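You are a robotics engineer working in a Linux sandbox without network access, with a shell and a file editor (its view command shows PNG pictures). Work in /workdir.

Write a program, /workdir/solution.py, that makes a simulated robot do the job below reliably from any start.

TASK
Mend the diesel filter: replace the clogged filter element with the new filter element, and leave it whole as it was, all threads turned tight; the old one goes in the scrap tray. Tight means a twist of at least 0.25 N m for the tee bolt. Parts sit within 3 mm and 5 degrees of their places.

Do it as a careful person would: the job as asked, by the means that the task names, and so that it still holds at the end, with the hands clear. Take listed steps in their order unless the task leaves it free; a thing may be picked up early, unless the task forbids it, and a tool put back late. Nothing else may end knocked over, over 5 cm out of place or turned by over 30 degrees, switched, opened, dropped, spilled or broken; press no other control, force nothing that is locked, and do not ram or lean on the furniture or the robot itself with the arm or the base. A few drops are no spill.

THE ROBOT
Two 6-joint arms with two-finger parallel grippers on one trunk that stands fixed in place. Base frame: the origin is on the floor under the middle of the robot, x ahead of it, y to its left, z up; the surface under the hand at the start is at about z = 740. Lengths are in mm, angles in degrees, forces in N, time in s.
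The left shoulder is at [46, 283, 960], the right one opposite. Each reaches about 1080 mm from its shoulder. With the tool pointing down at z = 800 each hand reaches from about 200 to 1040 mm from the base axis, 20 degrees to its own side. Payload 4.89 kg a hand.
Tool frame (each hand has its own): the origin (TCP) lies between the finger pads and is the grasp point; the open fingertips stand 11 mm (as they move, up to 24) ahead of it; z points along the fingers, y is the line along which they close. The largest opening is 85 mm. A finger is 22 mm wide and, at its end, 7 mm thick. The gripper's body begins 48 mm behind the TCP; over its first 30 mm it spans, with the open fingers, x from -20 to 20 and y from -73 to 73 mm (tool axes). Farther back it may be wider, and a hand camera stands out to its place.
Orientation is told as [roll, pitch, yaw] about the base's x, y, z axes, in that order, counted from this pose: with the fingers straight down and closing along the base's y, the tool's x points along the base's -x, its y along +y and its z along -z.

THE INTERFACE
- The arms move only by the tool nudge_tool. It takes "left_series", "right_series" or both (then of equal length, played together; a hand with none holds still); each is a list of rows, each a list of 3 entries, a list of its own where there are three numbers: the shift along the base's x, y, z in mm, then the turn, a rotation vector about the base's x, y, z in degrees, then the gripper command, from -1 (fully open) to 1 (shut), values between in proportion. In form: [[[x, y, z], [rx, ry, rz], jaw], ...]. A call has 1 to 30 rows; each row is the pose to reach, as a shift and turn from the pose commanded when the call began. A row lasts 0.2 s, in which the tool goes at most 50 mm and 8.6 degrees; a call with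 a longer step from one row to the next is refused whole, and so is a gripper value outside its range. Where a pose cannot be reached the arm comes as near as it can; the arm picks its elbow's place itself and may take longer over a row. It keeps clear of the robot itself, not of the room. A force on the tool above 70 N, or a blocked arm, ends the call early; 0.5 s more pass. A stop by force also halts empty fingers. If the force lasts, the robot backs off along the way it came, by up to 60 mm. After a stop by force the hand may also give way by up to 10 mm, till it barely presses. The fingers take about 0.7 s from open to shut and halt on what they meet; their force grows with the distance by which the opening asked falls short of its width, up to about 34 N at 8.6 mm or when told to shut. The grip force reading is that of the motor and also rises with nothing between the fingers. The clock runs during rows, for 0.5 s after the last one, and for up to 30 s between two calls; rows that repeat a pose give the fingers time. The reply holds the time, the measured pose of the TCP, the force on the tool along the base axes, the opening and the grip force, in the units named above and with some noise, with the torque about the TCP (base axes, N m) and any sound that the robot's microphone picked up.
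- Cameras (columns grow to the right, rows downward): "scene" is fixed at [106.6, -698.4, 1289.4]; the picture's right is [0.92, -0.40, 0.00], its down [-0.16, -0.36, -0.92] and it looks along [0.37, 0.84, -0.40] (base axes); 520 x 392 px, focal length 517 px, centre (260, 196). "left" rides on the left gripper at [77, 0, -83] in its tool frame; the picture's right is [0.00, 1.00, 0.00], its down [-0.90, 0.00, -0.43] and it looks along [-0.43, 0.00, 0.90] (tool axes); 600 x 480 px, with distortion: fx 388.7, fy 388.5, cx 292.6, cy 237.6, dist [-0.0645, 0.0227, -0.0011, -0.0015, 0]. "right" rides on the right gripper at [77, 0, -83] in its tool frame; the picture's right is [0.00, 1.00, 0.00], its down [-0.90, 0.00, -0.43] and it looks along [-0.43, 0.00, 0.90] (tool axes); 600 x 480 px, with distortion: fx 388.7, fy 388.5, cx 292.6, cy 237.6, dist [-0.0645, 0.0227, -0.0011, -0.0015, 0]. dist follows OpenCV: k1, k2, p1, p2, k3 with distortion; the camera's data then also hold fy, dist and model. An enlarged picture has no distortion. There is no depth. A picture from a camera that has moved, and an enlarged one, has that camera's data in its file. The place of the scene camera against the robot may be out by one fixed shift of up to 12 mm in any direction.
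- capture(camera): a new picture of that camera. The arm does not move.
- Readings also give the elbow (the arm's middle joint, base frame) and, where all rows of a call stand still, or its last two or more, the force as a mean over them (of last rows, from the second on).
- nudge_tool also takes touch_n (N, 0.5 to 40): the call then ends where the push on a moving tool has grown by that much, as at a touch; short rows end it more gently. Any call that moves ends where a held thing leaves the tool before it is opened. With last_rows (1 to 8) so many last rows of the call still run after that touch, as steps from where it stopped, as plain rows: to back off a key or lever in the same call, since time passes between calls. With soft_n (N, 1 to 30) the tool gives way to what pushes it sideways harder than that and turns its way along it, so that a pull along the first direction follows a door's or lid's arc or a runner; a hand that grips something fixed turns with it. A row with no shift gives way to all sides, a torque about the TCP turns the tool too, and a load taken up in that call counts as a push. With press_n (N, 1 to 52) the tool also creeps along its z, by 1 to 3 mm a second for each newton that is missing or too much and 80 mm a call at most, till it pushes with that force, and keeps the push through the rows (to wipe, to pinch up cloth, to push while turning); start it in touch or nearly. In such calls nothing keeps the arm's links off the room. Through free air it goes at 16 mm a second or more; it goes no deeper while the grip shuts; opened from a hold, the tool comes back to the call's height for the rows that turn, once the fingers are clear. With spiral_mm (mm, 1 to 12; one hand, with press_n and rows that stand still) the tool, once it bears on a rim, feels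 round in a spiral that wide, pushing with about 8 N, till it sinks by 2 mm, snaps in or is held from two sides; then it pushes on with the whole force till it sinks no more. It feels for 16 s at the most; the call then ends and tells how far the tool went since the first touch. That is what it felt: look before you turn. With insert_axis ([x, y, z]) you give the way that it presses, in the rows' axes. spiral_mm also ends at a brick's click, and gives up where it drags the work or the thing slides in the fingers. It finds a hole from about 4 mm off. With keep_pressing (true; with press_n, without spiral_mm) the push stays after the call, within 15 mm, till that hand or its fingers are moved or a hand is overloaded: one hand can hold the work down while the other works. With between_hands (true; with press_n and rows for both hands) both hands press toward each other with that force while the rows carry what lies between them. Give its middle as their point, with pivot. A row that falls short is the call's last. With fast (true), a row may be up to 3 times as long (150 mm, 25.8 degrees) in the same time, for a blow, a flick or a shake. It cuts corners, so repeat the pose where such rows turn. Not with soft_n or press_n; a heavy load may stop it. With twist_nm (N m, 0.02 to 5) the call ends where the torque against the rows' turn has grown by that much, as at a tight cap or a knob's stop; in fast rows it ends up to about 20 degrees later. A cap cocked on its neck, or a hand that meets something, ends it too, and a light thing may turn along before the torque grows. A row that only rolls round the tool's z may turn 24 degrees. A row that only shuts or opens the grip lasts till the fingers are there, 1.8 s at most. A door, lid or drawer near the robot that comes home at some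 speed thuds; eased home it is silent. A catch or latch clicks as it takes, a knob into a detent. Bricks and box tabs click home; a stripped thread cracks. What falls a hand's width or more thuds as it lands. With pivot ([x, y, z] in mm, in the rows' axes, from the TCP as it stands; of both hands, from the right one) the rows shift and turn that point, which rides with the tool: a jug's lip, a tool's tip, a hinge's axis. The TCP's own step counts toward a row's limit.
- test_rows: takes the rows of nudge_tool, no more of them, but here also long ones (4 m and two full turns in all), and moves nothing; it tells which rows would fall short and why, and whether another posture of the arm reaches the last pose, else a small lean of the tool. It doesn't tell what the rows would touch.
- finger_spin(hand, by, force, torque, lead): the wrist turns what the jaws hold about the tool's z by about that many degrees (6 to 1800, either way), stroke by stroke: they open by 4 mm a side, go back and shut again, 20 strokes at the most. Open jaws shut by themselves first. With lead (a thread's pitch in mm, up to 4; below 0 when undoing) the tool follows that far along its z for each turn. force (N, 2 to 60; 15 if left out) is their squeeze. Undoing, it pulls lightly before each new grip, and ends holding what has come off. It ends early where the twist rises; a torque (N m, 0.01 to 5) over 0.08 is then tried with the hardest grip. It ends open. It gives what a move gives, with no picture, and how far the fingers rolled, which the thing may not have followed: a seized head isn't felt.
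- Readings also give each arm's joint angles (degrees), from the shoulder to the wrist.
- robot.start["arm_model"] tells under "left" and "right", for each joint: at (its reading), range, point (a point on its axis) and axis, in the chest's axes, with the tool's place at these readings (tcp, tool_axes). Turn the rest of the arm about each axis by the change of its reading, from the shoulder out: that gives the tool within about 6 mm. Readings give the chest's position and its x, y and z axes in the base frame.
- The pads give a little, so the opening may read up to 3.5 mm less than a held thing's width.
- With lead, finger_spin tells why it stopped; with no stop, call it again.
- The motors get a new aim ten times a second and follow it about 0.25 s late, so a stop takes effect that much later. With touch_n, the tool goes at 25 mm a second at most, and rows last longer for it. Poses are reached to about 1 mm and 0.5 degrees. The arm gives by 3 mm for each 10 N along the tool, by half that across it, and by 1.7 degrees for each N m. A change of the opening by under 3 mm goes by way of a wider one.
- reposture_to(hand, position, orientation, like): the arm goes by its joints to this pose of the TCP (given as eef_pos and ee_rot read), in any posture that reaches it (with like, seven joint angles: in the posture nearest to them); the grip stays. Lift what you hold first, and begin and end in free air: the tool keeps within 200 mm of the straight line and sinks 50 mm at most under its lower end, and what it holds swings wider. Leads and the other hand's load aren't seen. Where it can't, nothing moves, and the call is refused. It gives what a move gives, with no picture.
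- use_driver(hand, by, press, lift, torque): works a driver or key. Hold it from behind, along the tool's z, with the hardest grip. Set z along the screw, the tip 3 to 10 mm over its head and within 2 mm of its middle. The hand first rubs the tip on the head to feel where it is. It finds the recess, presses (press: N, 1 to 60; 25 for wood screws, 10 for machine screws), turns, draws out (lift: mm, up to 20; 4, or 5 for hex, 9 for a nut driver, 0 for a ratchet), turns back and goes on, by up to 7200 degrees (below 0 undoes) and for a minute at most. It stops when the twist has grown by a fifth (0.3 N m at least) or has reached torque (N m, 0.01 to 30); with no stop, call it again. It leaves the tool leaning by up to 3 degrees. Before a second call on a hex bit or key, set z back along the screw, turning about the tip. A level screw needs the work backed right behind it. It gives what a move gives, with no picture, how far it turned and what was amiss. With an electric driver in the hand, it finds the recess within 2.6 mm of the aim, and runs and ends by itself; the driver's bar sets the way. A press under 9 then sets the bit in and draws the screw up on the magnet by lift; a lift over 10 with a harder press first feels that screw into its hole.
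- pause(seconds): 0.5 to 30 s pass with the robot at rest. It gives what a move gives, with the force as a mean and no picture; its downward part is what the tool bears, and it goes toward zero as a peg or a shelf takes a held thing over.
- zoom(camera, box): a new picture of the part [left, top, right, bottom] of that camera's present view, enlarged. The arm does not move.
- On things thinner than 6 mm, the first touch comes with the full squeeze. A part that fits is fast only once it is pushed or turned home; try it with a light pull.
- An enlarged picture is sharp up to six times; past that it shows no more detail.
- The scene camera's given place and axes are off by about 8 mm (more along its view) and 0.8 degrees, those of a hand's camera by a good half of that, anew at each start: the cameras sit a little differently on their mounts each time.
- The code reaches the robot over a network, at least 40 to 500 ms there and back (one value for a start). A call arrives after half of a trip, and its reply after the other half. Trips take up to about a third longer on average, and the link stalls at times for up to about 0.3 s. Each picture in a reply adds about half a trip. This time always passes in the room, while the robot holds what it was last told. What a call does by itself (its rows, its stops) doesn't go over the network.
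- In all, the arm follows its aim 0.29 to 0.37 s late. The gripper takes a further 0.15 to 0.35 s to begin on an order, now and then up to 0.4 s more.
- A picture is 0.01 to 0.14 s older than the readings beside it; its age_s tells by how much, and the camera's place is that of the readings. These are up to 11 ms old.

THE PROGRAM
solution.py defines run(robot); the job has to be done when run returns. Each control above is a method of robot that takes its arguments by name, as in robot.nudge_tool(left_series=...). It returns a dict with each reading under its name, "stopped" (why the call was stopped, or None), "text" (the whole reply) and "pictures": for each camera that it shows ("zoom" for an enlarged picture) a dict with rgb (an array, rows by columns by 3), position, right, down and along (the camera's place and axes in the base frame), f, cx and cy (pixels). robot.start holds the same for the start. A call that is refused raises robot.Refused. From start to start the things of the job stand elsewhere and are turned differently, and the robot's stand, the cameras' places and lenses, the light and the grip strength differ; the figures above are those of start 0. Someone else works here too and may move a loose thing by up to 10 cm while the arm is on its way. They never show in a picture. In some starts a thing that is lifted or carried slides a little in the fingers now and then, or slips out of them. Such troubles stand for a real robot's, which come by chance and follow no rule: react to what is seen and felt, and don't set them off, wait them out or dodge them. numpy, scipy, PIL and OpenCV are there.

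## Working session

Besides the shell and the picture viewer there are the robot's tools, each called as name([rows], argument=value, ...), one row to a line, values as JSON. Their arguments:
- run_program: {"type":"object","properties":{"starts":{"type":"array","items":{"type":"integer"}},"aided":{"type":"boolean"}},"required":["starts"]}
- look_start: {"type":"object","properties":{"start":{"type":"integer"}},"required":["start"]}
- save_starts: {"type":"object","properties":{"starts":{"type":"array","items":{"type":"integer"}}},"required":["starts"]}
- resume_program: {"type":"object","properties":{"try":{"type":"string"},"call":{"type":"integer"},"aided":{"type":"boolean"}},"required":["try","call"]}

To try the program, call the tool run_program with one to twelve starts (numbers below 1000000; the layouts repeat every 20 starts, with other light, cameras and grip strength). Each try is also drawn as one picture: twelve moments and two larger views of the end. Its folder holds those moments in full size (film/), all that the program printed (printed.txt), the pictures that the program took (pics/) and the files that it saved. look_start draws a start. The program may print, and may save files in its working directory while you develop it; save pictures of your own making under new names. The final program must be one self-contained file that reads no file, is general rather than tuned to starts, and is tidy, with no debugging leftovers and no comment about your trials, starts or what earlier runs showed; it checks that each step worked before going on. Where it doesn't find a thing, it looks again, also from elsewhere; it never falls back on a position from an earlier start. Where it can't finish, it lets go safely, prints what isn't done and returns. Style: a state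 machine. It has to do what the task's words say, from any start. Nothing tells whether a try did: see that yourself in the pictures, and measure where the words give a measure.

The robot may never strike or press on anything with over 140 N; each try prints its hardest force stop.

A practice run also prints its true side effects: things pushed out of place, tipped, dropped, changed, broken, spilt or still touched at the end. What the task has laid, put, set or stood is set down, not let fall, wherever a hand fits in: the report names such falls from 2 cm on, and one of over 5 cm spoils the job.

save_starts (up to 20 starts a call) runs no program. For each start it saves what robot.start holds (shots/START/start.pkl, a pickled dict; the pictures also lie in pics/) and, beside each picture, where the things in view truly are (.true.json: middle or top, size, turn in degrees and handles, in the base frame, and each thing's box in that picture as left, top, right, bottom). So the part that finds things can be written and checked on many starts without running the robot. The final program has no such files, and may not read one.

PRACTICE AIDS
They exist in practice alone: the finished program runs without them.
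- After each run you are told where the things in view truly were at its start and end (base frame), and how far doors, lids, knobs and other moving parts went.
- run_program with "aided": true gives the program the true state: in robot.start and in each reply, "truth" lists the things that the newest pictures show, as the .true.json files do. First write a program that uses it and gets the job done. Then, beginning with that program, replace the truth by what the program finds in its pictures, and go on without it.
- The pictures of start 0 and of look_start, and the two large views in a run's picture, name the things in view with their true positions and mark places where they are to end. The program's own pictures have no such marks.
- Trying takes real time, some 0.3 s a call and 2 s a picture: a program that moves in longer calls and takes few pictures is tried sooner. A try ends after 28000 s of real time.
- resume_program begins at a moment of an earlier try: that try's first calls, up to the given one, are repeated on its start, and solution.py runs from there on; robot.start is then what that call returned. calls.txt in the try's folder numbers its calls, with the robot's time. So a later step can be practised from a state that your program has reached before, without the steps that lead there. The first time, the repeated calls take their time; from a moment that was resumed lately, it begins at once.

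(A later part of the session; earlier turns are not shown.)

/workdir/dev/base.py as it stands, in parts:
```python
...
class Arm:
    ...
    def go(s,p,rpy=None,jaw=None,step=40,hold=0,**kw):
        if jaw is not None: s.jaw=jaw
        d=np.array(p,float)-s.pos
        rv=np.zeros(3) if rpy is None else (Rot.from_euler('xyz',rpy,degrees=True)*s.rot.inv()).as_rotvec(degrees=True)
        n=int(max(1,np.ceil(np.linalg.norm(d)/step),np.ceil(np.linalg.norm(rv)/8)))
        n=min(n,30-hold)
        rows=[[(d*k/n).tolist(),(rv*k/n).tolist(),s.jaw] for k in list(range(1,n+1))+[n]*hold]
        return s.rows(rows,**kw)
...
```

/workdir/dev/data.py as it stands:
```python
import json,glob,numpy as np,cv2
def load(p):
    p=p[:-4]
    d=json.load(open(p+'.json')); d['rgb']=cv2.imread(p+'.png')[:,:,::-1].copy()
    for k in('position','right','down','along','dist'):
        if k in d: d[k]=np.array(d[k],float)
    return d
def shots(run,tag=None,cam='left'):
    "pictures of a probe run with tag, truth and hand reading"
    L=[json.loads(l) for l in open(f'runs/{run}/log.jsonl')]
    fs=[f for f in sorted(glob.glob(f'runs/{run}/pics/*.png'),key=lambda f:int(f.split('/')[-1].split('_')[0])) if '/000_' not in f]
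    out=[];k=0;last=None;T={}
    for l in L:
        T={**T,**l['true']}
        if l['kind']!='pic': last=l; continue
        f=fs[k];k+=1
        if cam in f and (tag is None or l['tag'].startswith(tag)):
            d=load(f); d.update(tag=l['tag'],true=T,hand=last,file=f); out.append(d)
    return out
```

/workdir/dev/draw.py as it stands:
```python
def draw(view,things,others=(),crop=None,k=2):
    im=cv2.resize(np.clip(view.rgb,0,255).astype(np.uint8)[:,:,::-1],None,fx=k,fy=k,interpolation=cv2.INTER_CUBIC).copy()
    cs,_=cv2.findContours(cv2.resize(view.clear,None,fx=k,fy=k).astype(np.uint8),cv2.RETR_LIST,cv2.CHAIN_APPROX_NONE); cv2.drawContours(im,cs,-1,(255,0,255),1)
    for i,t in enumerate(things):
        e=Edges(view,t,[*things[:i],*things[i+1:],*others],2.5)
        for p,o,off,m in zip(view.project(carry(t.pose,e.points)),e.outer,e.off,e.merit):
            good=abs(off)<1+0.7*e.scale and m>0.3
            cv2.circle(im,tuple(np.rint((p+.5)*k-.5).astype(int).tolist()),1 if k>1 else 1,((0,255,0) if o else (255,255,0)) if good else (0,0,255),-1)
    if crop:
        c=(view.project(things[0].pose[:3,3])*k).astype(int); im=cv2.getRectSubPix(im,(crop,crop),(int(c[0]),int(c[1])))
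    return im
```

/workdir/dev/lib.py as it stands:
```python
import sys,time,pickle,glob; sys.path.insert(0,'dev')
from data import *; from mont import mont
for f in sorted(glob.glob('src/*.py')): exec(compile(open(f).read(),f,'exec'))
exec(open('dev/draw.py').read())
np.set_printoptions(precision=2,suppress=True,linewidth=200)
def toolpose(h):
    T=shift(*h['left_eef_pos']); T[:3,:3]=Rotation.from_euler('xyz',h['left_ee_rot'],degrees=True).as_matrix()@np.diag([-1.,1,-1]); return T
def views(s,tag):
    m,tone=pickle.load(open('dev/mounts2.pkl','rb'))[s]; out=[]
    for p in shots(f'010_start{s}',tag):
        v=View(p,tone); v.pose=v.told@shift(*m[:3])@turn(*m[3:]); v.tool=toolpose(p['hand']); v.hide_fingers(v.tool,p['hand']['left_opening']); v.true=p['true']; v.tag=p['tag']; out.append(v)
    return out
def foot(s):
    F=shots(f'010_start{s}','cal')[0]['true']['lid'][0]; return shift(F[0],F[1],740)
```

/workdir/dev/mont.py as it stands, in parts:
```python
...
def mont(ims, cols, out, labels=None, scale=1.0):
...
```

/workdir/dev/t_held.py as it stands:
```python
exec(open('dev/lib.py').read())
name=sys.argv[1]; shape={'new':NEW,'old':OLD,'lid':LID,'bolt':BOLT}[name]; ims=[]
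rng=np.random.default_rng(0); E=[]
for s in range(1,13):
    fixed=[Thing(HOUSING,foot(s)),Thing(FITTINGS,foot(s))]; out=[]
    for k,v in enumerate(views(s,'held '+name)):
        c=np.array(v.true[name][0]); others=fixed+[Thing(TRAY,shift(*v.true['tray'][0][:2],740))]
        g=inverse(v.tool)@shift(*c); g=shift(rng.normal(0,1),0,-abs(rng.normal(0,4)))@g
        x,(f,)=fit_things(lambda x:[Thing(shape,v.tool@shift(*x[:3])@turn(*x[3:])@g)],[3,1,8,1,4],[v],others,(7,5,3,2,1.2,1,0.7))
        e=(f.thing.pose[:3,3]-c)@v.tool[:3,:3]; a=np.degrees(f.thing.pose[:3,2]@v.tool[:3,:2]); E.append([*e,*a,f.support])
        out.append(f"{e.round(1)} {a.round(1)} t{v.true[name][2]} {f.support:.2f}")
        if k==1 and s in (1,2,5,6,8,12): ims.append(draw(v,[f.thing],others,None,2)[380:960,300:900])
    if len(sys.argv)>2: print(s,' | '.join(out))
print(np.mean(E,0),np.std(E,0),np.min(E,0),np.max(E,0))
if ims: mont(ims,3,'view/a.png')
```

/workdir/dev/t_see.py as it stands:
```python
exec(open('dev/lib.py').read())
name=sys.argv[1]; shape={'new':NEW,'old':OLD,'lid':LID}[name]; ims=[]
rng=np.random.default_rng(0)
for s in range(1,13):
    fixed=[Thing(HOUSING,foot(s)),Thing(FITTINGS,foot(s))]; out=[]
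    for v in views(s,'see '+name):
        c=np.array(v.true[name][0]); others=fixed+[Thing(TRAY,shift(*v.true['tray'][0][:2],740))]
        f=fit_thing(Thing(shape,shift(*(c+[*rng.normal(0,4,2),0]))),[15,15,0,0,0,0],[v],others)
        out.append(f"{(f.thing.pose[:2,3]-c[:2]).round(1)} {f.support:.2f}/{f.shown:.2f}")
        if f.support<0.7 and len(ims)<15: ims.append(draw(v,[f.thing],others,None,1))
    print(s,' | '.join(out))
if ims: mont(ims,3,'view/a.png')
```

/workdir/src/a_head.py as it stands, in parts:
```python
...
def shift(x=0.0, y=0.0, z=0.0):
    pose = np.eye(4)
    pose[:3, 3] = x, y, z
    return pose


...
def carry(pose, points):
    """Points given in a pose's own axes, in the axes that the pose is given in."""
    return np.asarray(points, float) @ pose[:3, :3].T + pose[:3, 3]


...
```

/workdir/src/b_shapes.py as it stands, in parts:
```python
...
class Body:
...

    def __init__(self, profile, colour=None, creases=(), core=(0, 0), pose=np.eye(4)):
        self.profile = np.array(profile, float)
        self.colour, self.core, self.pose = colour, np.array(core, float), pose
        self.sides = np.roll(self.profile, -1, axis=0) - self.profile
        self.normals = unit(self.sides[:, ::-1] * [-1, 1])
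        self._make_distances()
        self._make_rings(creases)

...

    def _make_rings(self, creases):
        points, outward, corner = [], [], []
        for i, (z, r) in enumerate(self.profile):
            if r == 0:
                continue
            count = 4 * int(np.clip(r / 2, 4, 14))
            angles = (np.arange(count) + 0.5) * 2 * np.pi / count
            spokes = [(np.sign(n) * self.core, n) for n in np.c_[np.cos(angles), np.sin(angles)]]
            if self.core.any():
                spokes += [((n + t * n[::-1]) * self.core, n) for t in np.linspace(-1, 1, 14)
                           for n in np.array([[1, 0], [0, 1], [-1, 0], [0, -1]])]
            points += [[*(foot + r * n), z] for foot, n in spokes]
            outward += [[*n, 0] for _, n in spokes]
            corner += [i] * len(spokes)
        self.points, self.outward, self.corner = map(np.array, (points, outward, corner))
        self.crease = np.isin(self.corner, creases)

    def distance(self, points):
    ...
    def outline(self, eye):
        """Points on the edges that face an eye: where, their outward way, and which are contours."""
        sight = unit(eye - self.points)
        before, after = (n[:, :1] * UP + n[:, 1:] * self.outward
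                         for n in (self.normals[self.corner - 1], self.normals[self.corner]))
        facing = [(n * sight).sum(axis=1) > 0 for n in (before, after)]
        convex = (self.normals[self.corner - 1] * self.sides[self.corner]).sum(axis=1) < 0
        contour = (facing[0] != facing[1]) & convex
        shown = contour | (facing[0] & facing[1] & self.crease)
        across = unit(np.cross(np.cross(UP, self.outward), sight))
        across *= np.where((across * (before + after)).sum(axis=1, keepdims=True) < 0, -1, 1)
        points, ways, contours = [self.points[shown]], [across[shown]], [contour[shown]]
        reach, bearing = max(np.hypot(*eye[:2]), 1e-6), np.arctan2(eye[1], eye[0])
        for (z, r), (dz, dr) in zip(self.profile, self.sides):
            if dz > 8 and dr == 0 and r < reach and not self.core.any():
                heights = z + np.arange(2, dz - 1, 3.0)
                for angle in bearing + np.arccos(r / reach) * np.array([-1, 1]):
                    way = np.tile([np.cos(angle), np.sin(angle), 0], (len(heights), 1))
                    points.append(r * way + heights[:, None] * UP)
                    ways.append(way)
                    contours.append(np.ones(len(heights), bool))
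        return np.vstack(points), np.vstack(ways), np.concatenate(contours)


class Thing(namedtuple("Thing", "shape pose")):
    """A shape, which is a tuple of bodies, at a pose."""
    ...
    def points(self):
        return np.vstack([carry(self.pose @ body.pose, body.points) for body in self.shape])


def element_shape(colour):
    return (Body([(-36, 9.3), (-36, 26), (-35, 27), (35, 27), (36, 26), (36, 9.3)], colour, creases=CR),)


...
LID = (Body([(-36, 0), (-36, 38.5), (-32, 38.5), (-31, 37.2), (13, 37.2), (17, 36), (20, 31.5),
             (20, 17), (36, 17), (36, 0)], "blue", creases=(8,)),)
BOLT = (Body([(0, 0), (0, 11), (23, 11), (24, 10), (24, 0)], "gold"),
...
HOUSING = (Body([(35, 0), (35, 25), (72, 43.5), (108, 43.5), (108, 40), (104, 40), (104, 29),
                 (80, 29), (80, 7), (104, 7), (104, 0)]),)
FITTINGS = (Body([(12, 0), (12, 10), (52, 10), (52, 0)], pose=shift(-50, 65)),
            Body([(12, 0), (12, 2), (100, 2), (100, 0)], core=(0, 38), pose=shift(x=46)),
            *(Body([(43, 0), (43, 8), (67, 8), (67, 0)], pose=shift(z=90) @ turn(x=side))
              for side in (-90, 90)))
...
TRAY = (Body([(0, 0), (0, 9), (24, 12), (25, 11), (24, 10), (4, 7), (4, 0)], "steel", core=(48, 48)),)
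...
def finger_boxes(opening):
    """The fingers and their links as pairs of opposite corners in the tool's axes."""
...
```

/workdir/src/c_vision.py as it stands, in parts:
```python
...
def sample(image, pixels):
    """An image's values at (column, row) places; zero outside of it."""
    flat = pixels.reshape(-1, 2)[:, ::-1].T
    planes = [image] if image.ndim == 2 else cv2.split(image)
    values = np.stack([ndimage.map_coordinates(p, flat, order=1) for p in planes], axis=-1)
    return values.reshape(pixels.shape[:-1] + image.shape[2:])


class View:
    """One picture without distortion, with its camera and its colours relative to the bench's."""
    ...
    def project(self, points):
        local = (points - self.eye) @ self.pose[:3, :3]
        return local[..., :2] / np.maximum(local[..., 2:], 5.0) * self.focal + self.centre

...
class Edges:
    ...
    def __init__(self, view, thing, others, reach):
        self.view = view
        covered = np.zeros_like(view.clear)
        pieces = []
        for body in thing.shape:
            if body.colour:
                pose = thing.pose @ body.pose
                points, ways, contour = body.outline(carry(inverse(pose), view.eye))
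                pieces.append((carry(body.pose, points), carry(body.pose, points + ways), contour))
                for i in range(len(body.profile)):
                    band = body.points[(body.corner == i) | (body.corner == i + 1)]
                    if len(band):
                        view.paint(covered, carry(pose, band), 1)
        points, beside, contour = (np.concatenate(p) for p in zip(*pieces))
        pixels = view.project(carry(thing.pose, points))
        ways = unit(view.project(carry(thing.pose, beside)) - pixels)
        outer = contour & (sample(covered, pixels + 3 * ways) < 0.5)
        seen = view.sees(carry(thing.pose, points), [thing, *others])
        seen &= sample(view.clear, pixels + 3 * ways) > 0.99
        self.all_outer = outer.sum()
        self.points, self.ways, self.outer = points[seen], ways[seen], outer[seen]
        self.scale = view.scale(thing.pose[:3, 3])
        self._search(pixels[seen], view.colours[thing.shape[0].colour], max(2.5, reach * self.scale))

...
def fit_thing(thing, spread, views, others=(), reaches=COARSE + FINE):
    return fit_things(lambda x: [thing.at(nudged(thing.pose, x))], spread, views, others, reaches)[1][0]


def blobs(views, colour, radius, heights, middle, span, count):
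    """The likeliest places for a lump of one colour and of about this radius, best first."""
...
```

```bash
cd /workdir && python - <<'E'
s=open('src/b_shapes.py').read()
s=s.replace(", creases=CR","").replace(", creases=(8,)","").replace("colour=None, creases=(), ","colour=None, ").replace("_make_rings(creases)","_make_rings()").replace("_make_rings(self, creases)","_make_rings(self)")
s=s.replace("        self.crease = np.isin(self.corner, creases)\n","")
s=s.replace('''        """Points on the edges that face an eye: where, their outward way, and which are contours."""''','''        """Points on the contours that an eye would see, and the outward way at each."""''')
s=s.replace('''        contour = (facing[0] != facing[1]) & convex
        shown = contour | (facing[0] & facing[1] & self.crease)
''','''        contour = (facing[0] != facing[1]) & convex
''')
s=s.replace("points, ways, contours = [self.points[shown]], [across[shown]], [contour[shown]]","points, ways = [self.points[contour]], [across[contour]]")
s=s.replace("                    contours.append(np.ones(len(heights), bool))\n","").replace("np.vstack(ways), np.concatenate(contours)","np.vstack(ways)")
open('src/b_shapes.py','w').write(s)
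s=open('src/c_vision.py').read()
s=s.replace("points, ways, contour = body","points, ways = body").replace("points + ways), contour))","points + ways)))").replace("points, beside, contour = (","points, beside = (").replace("outer = contour & (sample(covered, pixels + 3 * ways) < 0.5)","outer = sample(covered, pixels + 3 * ways) < 0.5")
open('src/c_vision.py','w').write(s)
E
python dev/t_cal2.py | cut -c1-200; for n in old lid; do python dev/t_see.py $n; python dev/t_held.py $n;  done
cat > dev/t_tray.py <<'E'
exec(open('dev/lib.py').read())
ims=[]
for s in range(1,13):
    fixed=[Thing(HOUSING,foot(s)),Thing(FITTINGS,foot(s))]; out=[]
    for v in views(s,'see tray')+views(s,'see old')[1:]:
        c=np.array(v.true['tray'][0])
        b=blobs([v],'steel',52,[750],c+40,150,3)
        fs=[fit_thing(Thing(TRAY,shift(*p[:2],740)),[15,15,0,0,0,10],[v],fixed) for p in b]
        out+=[f"{(p-c)[:2]} {(f.thing.pose[:2,3]-c[:2]).round(1)} {f.support:.2f}/{f.shown:.2f}" for f,p in zip(fs,b)]+['#']
        if s in(1,5,6): ims.append(draw(v,[f.thing for f in fs[:1]],fixed,None,1)); 
    print(s,' | '.join(out))
mont(ims,3,'view/b.png')
E
python dev/t_tray.py
```

```text
1 [1.   1.92] 0.76 [-0.37  0.01 -8.25 -0.03 -0.31 -0.5 ] [ 0.83 -1.9  -1.63 -0.26 -0.11 -0.02] [-0.02  0.17  0.98] -90.3 -0.2 [0.78 0.74 0.97] 0.7
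2 [-1.3  -2.63] 0.84 [ 1.02  3.41  2.85  0.29  0.27 -0.27] [ 0.18 -0.45 -0.66 -0.07 -0.05  0.08] [ 0.2 -0.5  0.9] -90.0 0.0 [0.83 0.76 0.95] 0.8
3 [1.8 0.8] 0.6 [-0.86  1.28 -6.97  0.3   0.01  0.43] [-0.45  0.25 -0.79  0.02  0.06  0.01] [ 0.42 -0.12  0.15] -90.0 -0.1 [0.8  0.78 0.9 ] 0.7
4 [-5.06  5.76] 0.67 [-3.29  0.82  0.33 -0.66 -0.55  0.35] [ 0.05 -0.64 -1.98 -0.1   0.01 -0.08] [-0.06  0.02 -0.08] -90.0 0.0 [0.78 0.77 0.95] 0.7
5 [1.3  1.29] 0.66 [ 1.26 -1.76 -8.46 -0.3  -0.4  -0.85] [ 0.08 -0.21 -1.93 -0.04 -0.01  0.03] [ 0.38 -0.12 -0.11] -90.1 -0.0 [0.81 0.75 0.93] 0.7
6 [-4.53  3.66] 0.82 [-5.89  3.09  0.79 -0.13  0.41 -0.13] [-1.44 -0.63 -2.64 -0.13  0.24 -0.1 ] [-0.42 -0.05  0.58] -90.2 -0.1 [0.85 0.8  0.98] 0.7
7 [-8.36 -4.76] 0.7 [ 1.71  5.08 -4.17 -0.66  0.36 -0.15] [-0.05 -0.42 -1.56 -0.06  0.03  0.04] [ 0.05 -0.58  0.36] 89.8 -0.2 [0.81 0.74 0.94] 0.7
8 [-5.45 -0.12] 0.71 [-0.7   2.65  7.52 -0.45  0.02  0.64] [-2.84 -1.28 -0.18 -0.15  0.45 -0.16] [0.16 0.04 0.79] -90.1 0.0 [0.83 0.76 0.97] 0.7
9 [ 2.18 -2.94] 0.82 [ 3.84 -2.74 -8.77 -0.24 -0.34 -0.03] [-0.22 -0.39 -1.28 -0.08  0.05 -0.07] [ 0.06 -0.06 -0.21] -89.9 0.1 [0.79 0.79 0.93] 0.7
10 [-0.3  -3.39] 0.7 [ 2.97 -1.12 -2.29 -0.35  0.04 -0.3 ] [-0.33 -0.72 -0.98 -0.07  0.1  -0.15] [ 0.2  -0.47  0.36] -89.7 0.3 [0.83 0.77 0.95] 0.7
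11 [-0.07 -5.01] 0.65 [ 3.56  0.77 -4.39  0.    0.11  0.16] [ 0.29 -0.92 -1.36 -0.14 -0.06  0.19] [ 0.14 -0.49  0.41] -90.1 -0.1 [0.78 0.72 0.92] 0.7
12 [-0.64 -4.74] 0.83 [ 3.67 -1.07  4.57 -0.25  0.17  0.13] [ 0.04 -0.61 -1.23 -0.09  0.02 -0.05] [-0.02 -0.03  0.05] -89.9 0.1 [0.82 0.8  0.94] 0.7
1 [ 0.3 -0.3] 0.53/0.86 | [-0.1 -0.2] 0.96/1.00
2 [ 0.5 -0.2] 0.54/0.89 | [0.3 0.2] 0.82/1.00
3 
4 [-0.2 -0.1] 0.53/0.85 | [0.5 0.1] 0.81/1.00
5 [ 0.1 -0.2] 0.47/0.86 | [ 0.9 -0.1] 0.91/1.00
6 [-0.4  0.1] 0.48/0.86 | [-0.2 -0. ] 0.99/1.00
7 [-7.   0.9] 0.39/0.66 | [-0.5 -0.8] 0.88/1.00
8 [ 0.2 -0.3] 0.42/0.87 | [0.1 0.1] 0.83/1.00
9 [-0.3 -0.2] 0.42/0.84 | [0.5 0.1] 0.85/1.00
10 [ 0.4 -0.2] 0.50/0.87 | [-0.5 -0.8] 0.86/1.00
11 [ 0.1 -0.4] 0.54/0.86 | [ 0.6 -0.7] 0.87/1.00
12 [-0.3 -0.1] 0.56/0.85 | [ 0.4 -0.5] 0.92/1.00
[-0.79  0.    0.28 -0.3   0.05  0.73] [0.88 0.38 0.8  0.62 0.3  0.18] [-4.09 -0.69 -0.92 -1.92 -0.85  0.42] [0.36 0.84 2.88 1.33 0.65 1.  ]
1 [ 0.1 -1.4] 0.86/0.98 | [-0.3  0.2] 0.86/0.98 | [-0.4  0.4] 0.88/0.99
2 [ 0.4 -0.6] 0.80/0.98 | [-0.2 -0.5] 0.94/0.99 | [-0.1 -0.7] 0.90/0.99 | [ 1.4 -1.3] 0.84/0.98
3 [ 0.7 -0.8] 0.90/0.98
4 [0.1 0. ] 0.81/0.98 | [ 0.  -0.2] 0.91/0.99 | [-0.  -0.1] 0.91/1.00 | [-0.1  0.6] 0.72/1.00
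5 [ 0.6 -0.3] 0.97/0.99 | [-0.3 -0.2] 0.94/0.98 | [-0.  -0.2] 0.90/0.99 | [ 1.1 -0.2] 0.99/0.99
6 [ 0.5 -0.4] 0.88/0.99 | [-0.2 -0.6] 0.93/0.99 | [ 0.  -0.4] 0.91/0.98 | [ 0.6 -0.8] 0.89/0.98
7 [ 0.4 -0.3] 0.73/1.00 | [-0.4 -0.2] 0.88/0.98 | [-0.5 -0.1] 0.89/0.99 | [ 0.  -1.3] 0.76/0.99
8 [ 0.2 -0.4] 0.91/0.99 | [0.7 0. ] 0.83/0.98 | [0.5 0.1] 0.93/1.00 | [ 0.5 -0.6] 0.87/0.99
9 [ 0.2 -0.5] 0.91/0.99 | [-0.1  0.2] 0.91/0.98 | [0.1 0.4] 0.90/0.98 | [ 0.1 -0.8] 0.79/0.98
10 [ 0.6 -1.1] 0.84/0.98 | [ 0.8 -0.7] 0.93/0.98 | [ 0.9 -0.6] 0.91/0.99
11 [ 0.6 -1.2] 0.72/0.99 | [-0.1 -0. ] 0.92/0.98 | [0.1 0.1] 0.94/1.00 | [ 0.2 -1.3] 0.73/0.99
12 [ 0.2 -0.2] 0.77/0.99 | [-0.1 -0.4] 0.92/0.98 | [-0.1 -0.5] 0.91/0.99 | [0.4 0. ] 0.83/0.99
[-0.13 -0.   -1.2   0.09  0.05  0.77] [0.89 0.32 1.02 0.86 0.27 0.11] [-3.74 -0.73 -5.61 -3.38 -0.43  0.46] [0.86 0.7  0.8  2.15 0.87 0.93]
1 [-5.  0.] [0.3 0.2] 0.96/1.00 | # | [-5.  5.] [0.1 0.2] 0.96/1.00 | [-55.   0.] [-38.4   0.4] 0.29/1.00 | #
2 [-5.  0.] [ 0.7 -0.4] 0.93/1.00 | # | [-5.  0.] [ 0.2 -0.6] 0.91/1.00 | #
3 
4 [-5.  5.] [ 0.2 -0.3] 0.97/1.00 | # | [-10.  10.] [ 0.3 -0.3] 0.96/1.00 | #
5 [15. 15.] [ 0.6 -0.2] 0.92/1.00 | [ 15. -20.] [-2.5 -0. ] 0.65/1.00 | [ 20. -40.] [  0.1 -52.5] 0.19/1.00 | # | [-5.  0.] [ 0.3 -0.4] 0.82/1.00 | #
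6 [-5.  0.] [-0.1  0.1] 0.90/1.00 | # | [-5.  0.] [-0.2 -0.1] 0.92/1.00 | [15. 60.] [-0.5 58.2] 0.21/1.00 | [60. 10.] [60.  -0.2] 0.21/1.00 | #
7 [-5.  5.] [ 0.1 -0.4] 0.91/1.00 | # | [-5.  5.] [ 0.1 -0.7] 0.90/1.00 | #
8 [-5.  0.] [-0.1  0.1] 0.97/1.00 | # | [-5.  5.] [0.2 0. ] 0.94/1.00 | [15. 60.] [ 3.  56.4] 0.15/1.00 | [ 80. -30.] [ 87.  -32.8] 0.06/1.00 | #
9 [-5.  0.] [0.2 0.2] 0.98/1.00 | # | [-5.  5.] [ 0.2 -0.1] 1.00/1.00 | [-15. -75.] [-12.7 -85.2] 0.13/1.00 | [15. 60.] [ 0.3 60.2] 0.20/1.00 | #
10 [-5.  5.] [ 0.8 -0.7] 0.89/1.00 | # | [-10.   5.] [ 0.3 -0.8] 0.95/1.00 | #
11 [-5.  0.] [ 0.5 -0.5] 0.97/1.00 | # | [-5.  0.] [ 0.6 -0.5] 0.94/1.00 | #
12 [-5.  5.] [ 0.3 -0.5] 0.97/1.00 | # | [-5.  5.] [ 0.1 -0.6] 0.83/1.00 | #
```

View /workdir/view/b.png

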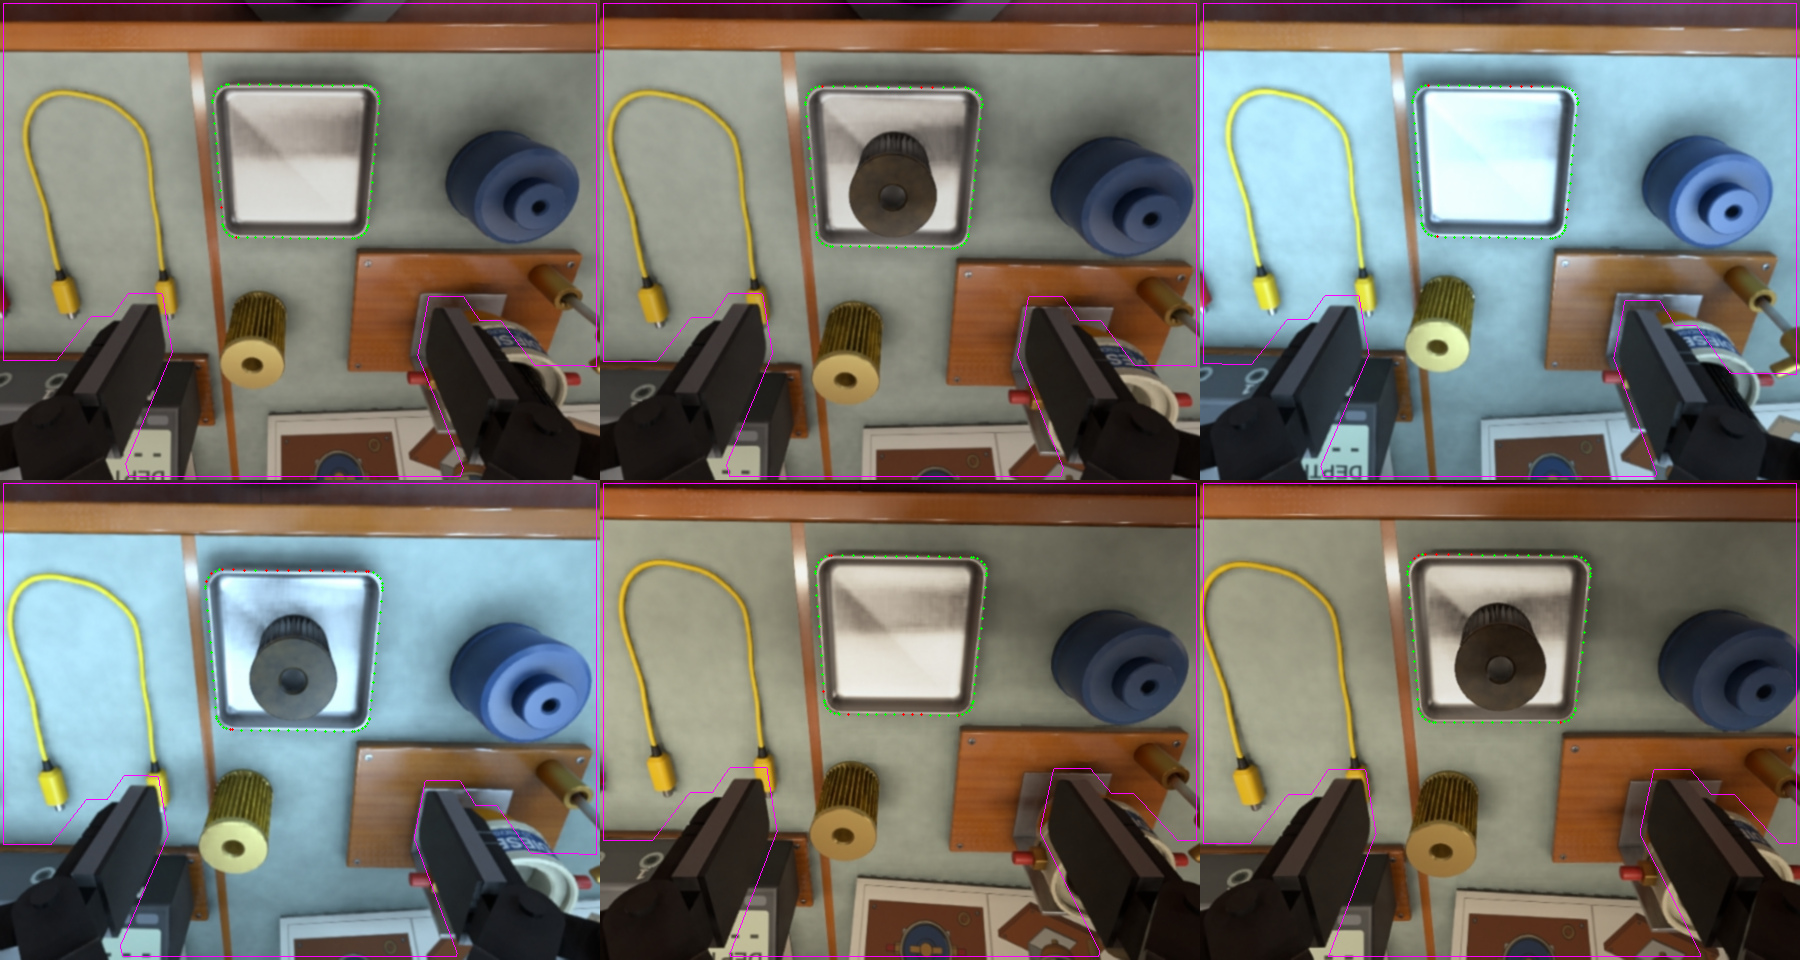

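```bash
cd /workdir && (cat dev/base.py; cat <<'E'
def run(robot):
    L=Arm(robot,'left'); R=Arm(robot,'right')
    R.go([450,-480,1150])
    for rows in ([[[0,-100,-200],[0,0,0],-1],[[0,-100,-300],[0,45,0],-1]], [[[0,0,0],[0,0,100],-1],[[0,0,0],[0,0,200],-1]], [[[900,0,0],[0,0,0],-1]], [[[-350,-200,-200],[0,0,0],-1]]):
        r=robot.test_rows(left_series=rows); print({k:v for k,v in r.items() if k!='truth'})
    L.go([400,-150,1020],[0,0,-23],hold=2); p=robot.capture(camera='scene'); a=(L.last,p['pictures']['scene'])
    L.go([400,-150,1020],[0,0,67],hold=2); p=robot.capture(camera='scene'); b=(L.last,p['pictures']['scene'])
    L.go([480,-100,960],[0,-45,0],hold=2); p=robot.capture(camera='scene'); c=(L.last,p['pictures']['scene'])
    pickle.dump([a,b,c],open('hand.pkl','wb'))
E
) > solution.py
```

```text
(no output)
```

run_program(starts=[0], aided=true)

```text
start 0: the program ran to its end; ended at 15 s after 11 calls; force stops 0; side effects: none; picture: runs/013_start0/film.png
truly, at the start (base frame, mm): new filter element middle [445.0, -117.0, 776.0], turned 174.0 degrees; filter lid middle [470.0, 90.0, 880.0], turned -90.0 degrees; tee bolt middle [470.0, 90.0, 887.0], turned -90.0 degrees; scrap tray top [320.0, -65.0, 744.0], turned -90.0 degrees; yellow plug middle [448.0, -187.0, 748.0], turned -90.0 degrees; yellow plug middle [448.0, -283.0, 748.0], turned -90.0 degrees; red plug middle [448.0, -352.0, 748.0], turned -90.0 degrees; wiring chart middle [726.0, -400.0, 873.0], turned -90.0 degrees; yellow lead middle [335.0, -235.0, 743.0]; scrap tray middle [320.0, -65.0, 752.0], turned -90.0 degrees; leaflet middle [728.0, 96.0, 873.0], turned -90.0 degrees; red plug middle [448.0, -448.0, 748.0], turned -90.0 degrees
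truly, at the end (base frame, mm): new filter element middle [445.0, -117.0, 776.0], turned 174.0 degrees; filter lid middle [470.0, 90.0, 880.0], turned -90.0 degrees; tee bolt middle [470.0, 90.0, 887.0], turned -90.0 degrees; scrap tray top [320.0, -65.0, 744.0], turned -90.0 degrees; yellow plug middle [448.0, -187.0, 748.0], turned -90.0 degrees; scrap tray middle [320.0, -65.0, 752.0], turned -90.0 degrees; yellow plug middle [448.0, -283.0, 748.0], turned -90.0 degrees; yellow lead middle [335.0, -235.0, 743.0]; red plug middle [448.0, -352.0, 748.0], turned -90.0 degrees; leaflet middle [728.0, 96.0, 873.0], turned -90.0 degrees; red lead middle [335.0, -400.0, 743.0]; red plug middle [448.0, -448.0, 748.0], turned -90.0 degrees; wiring chart middle [726.0, -400.0, 873.0], turned -90.0 degrees
{'stopped': None, 'text': 'every row is in reach', 'every row is in reach': '', 'pictures': {}}
{'stopped': None, 'text': 'left hand would fall short: row 2 (row 2: joint 6 at its end (1 is at the shoulder); short by 1.0 mm and 30.0 degrees; another posture of the arm reaches the last pose)', 'left hand would fall short': 'row 2 (row 2: joint 6 at its end (1 is at the shoulder); short by 1.0 mm and 30.0 degrees; another posture of the arm reaches the last pose)', 'pictures': {}}
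{'stopped': None, 'text': 'left hand would fall short: row 1 (row 1: joint 3 at its end (1 is at the shoulder); short by 571.0 mm and 0.0 degrees; no clear posture reaches the last pose from here)', 'left hand would fall short': 'row 1 (row 1: joint 3 at its end (1 is at the shoulder); short by 571.0 mm and 0.0 degrees; no clear posture reaches the last pose from here)', 'pictures': {}}
{'stopped': None, 'text': 'every row is in reach', 'every row is in reach': '', 'pictures': {}}
```

```bash
cd /workdir && cat > dev/t_hand.py <<'E'
exec(open('dev/lib.py').read())
ims=[]
for h,p in pickle.load(open('runs/013_start0/hand.pkl','rb')):
    v=View(p); T=toolpose(h); im=cv2.resize(p['rgb'][:,:,::-1],None,fx=2,fy=2,interpolation=cv2.INTER_CUBIC); im=(255*(im/255.)**.6).astype(np.uint8)
    for box in finger_boxes(85)+[((-20,-73,-78),(20,73,-48)),((-38,-45,-150),(38,45,-78)),((38,-25,-125),(100,25,-75))]:
        c=np.rint(v.project(carry(T,list(product(*np.array(box).T))))*2).astype(np.int32); cv2.polylines(im,[cv2.convexHull(c)],True,(0,255,0),1)
    c=(v.project(T[:3,3])*2).astype(int); ims.append(cv2.getRectSubPix(im,(560,480),(int(c[0]),int(c[1])-140)))
mont(ims,3,'view/a.png')
E
python dev/t_hand.py
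```

```text
(no output)
```

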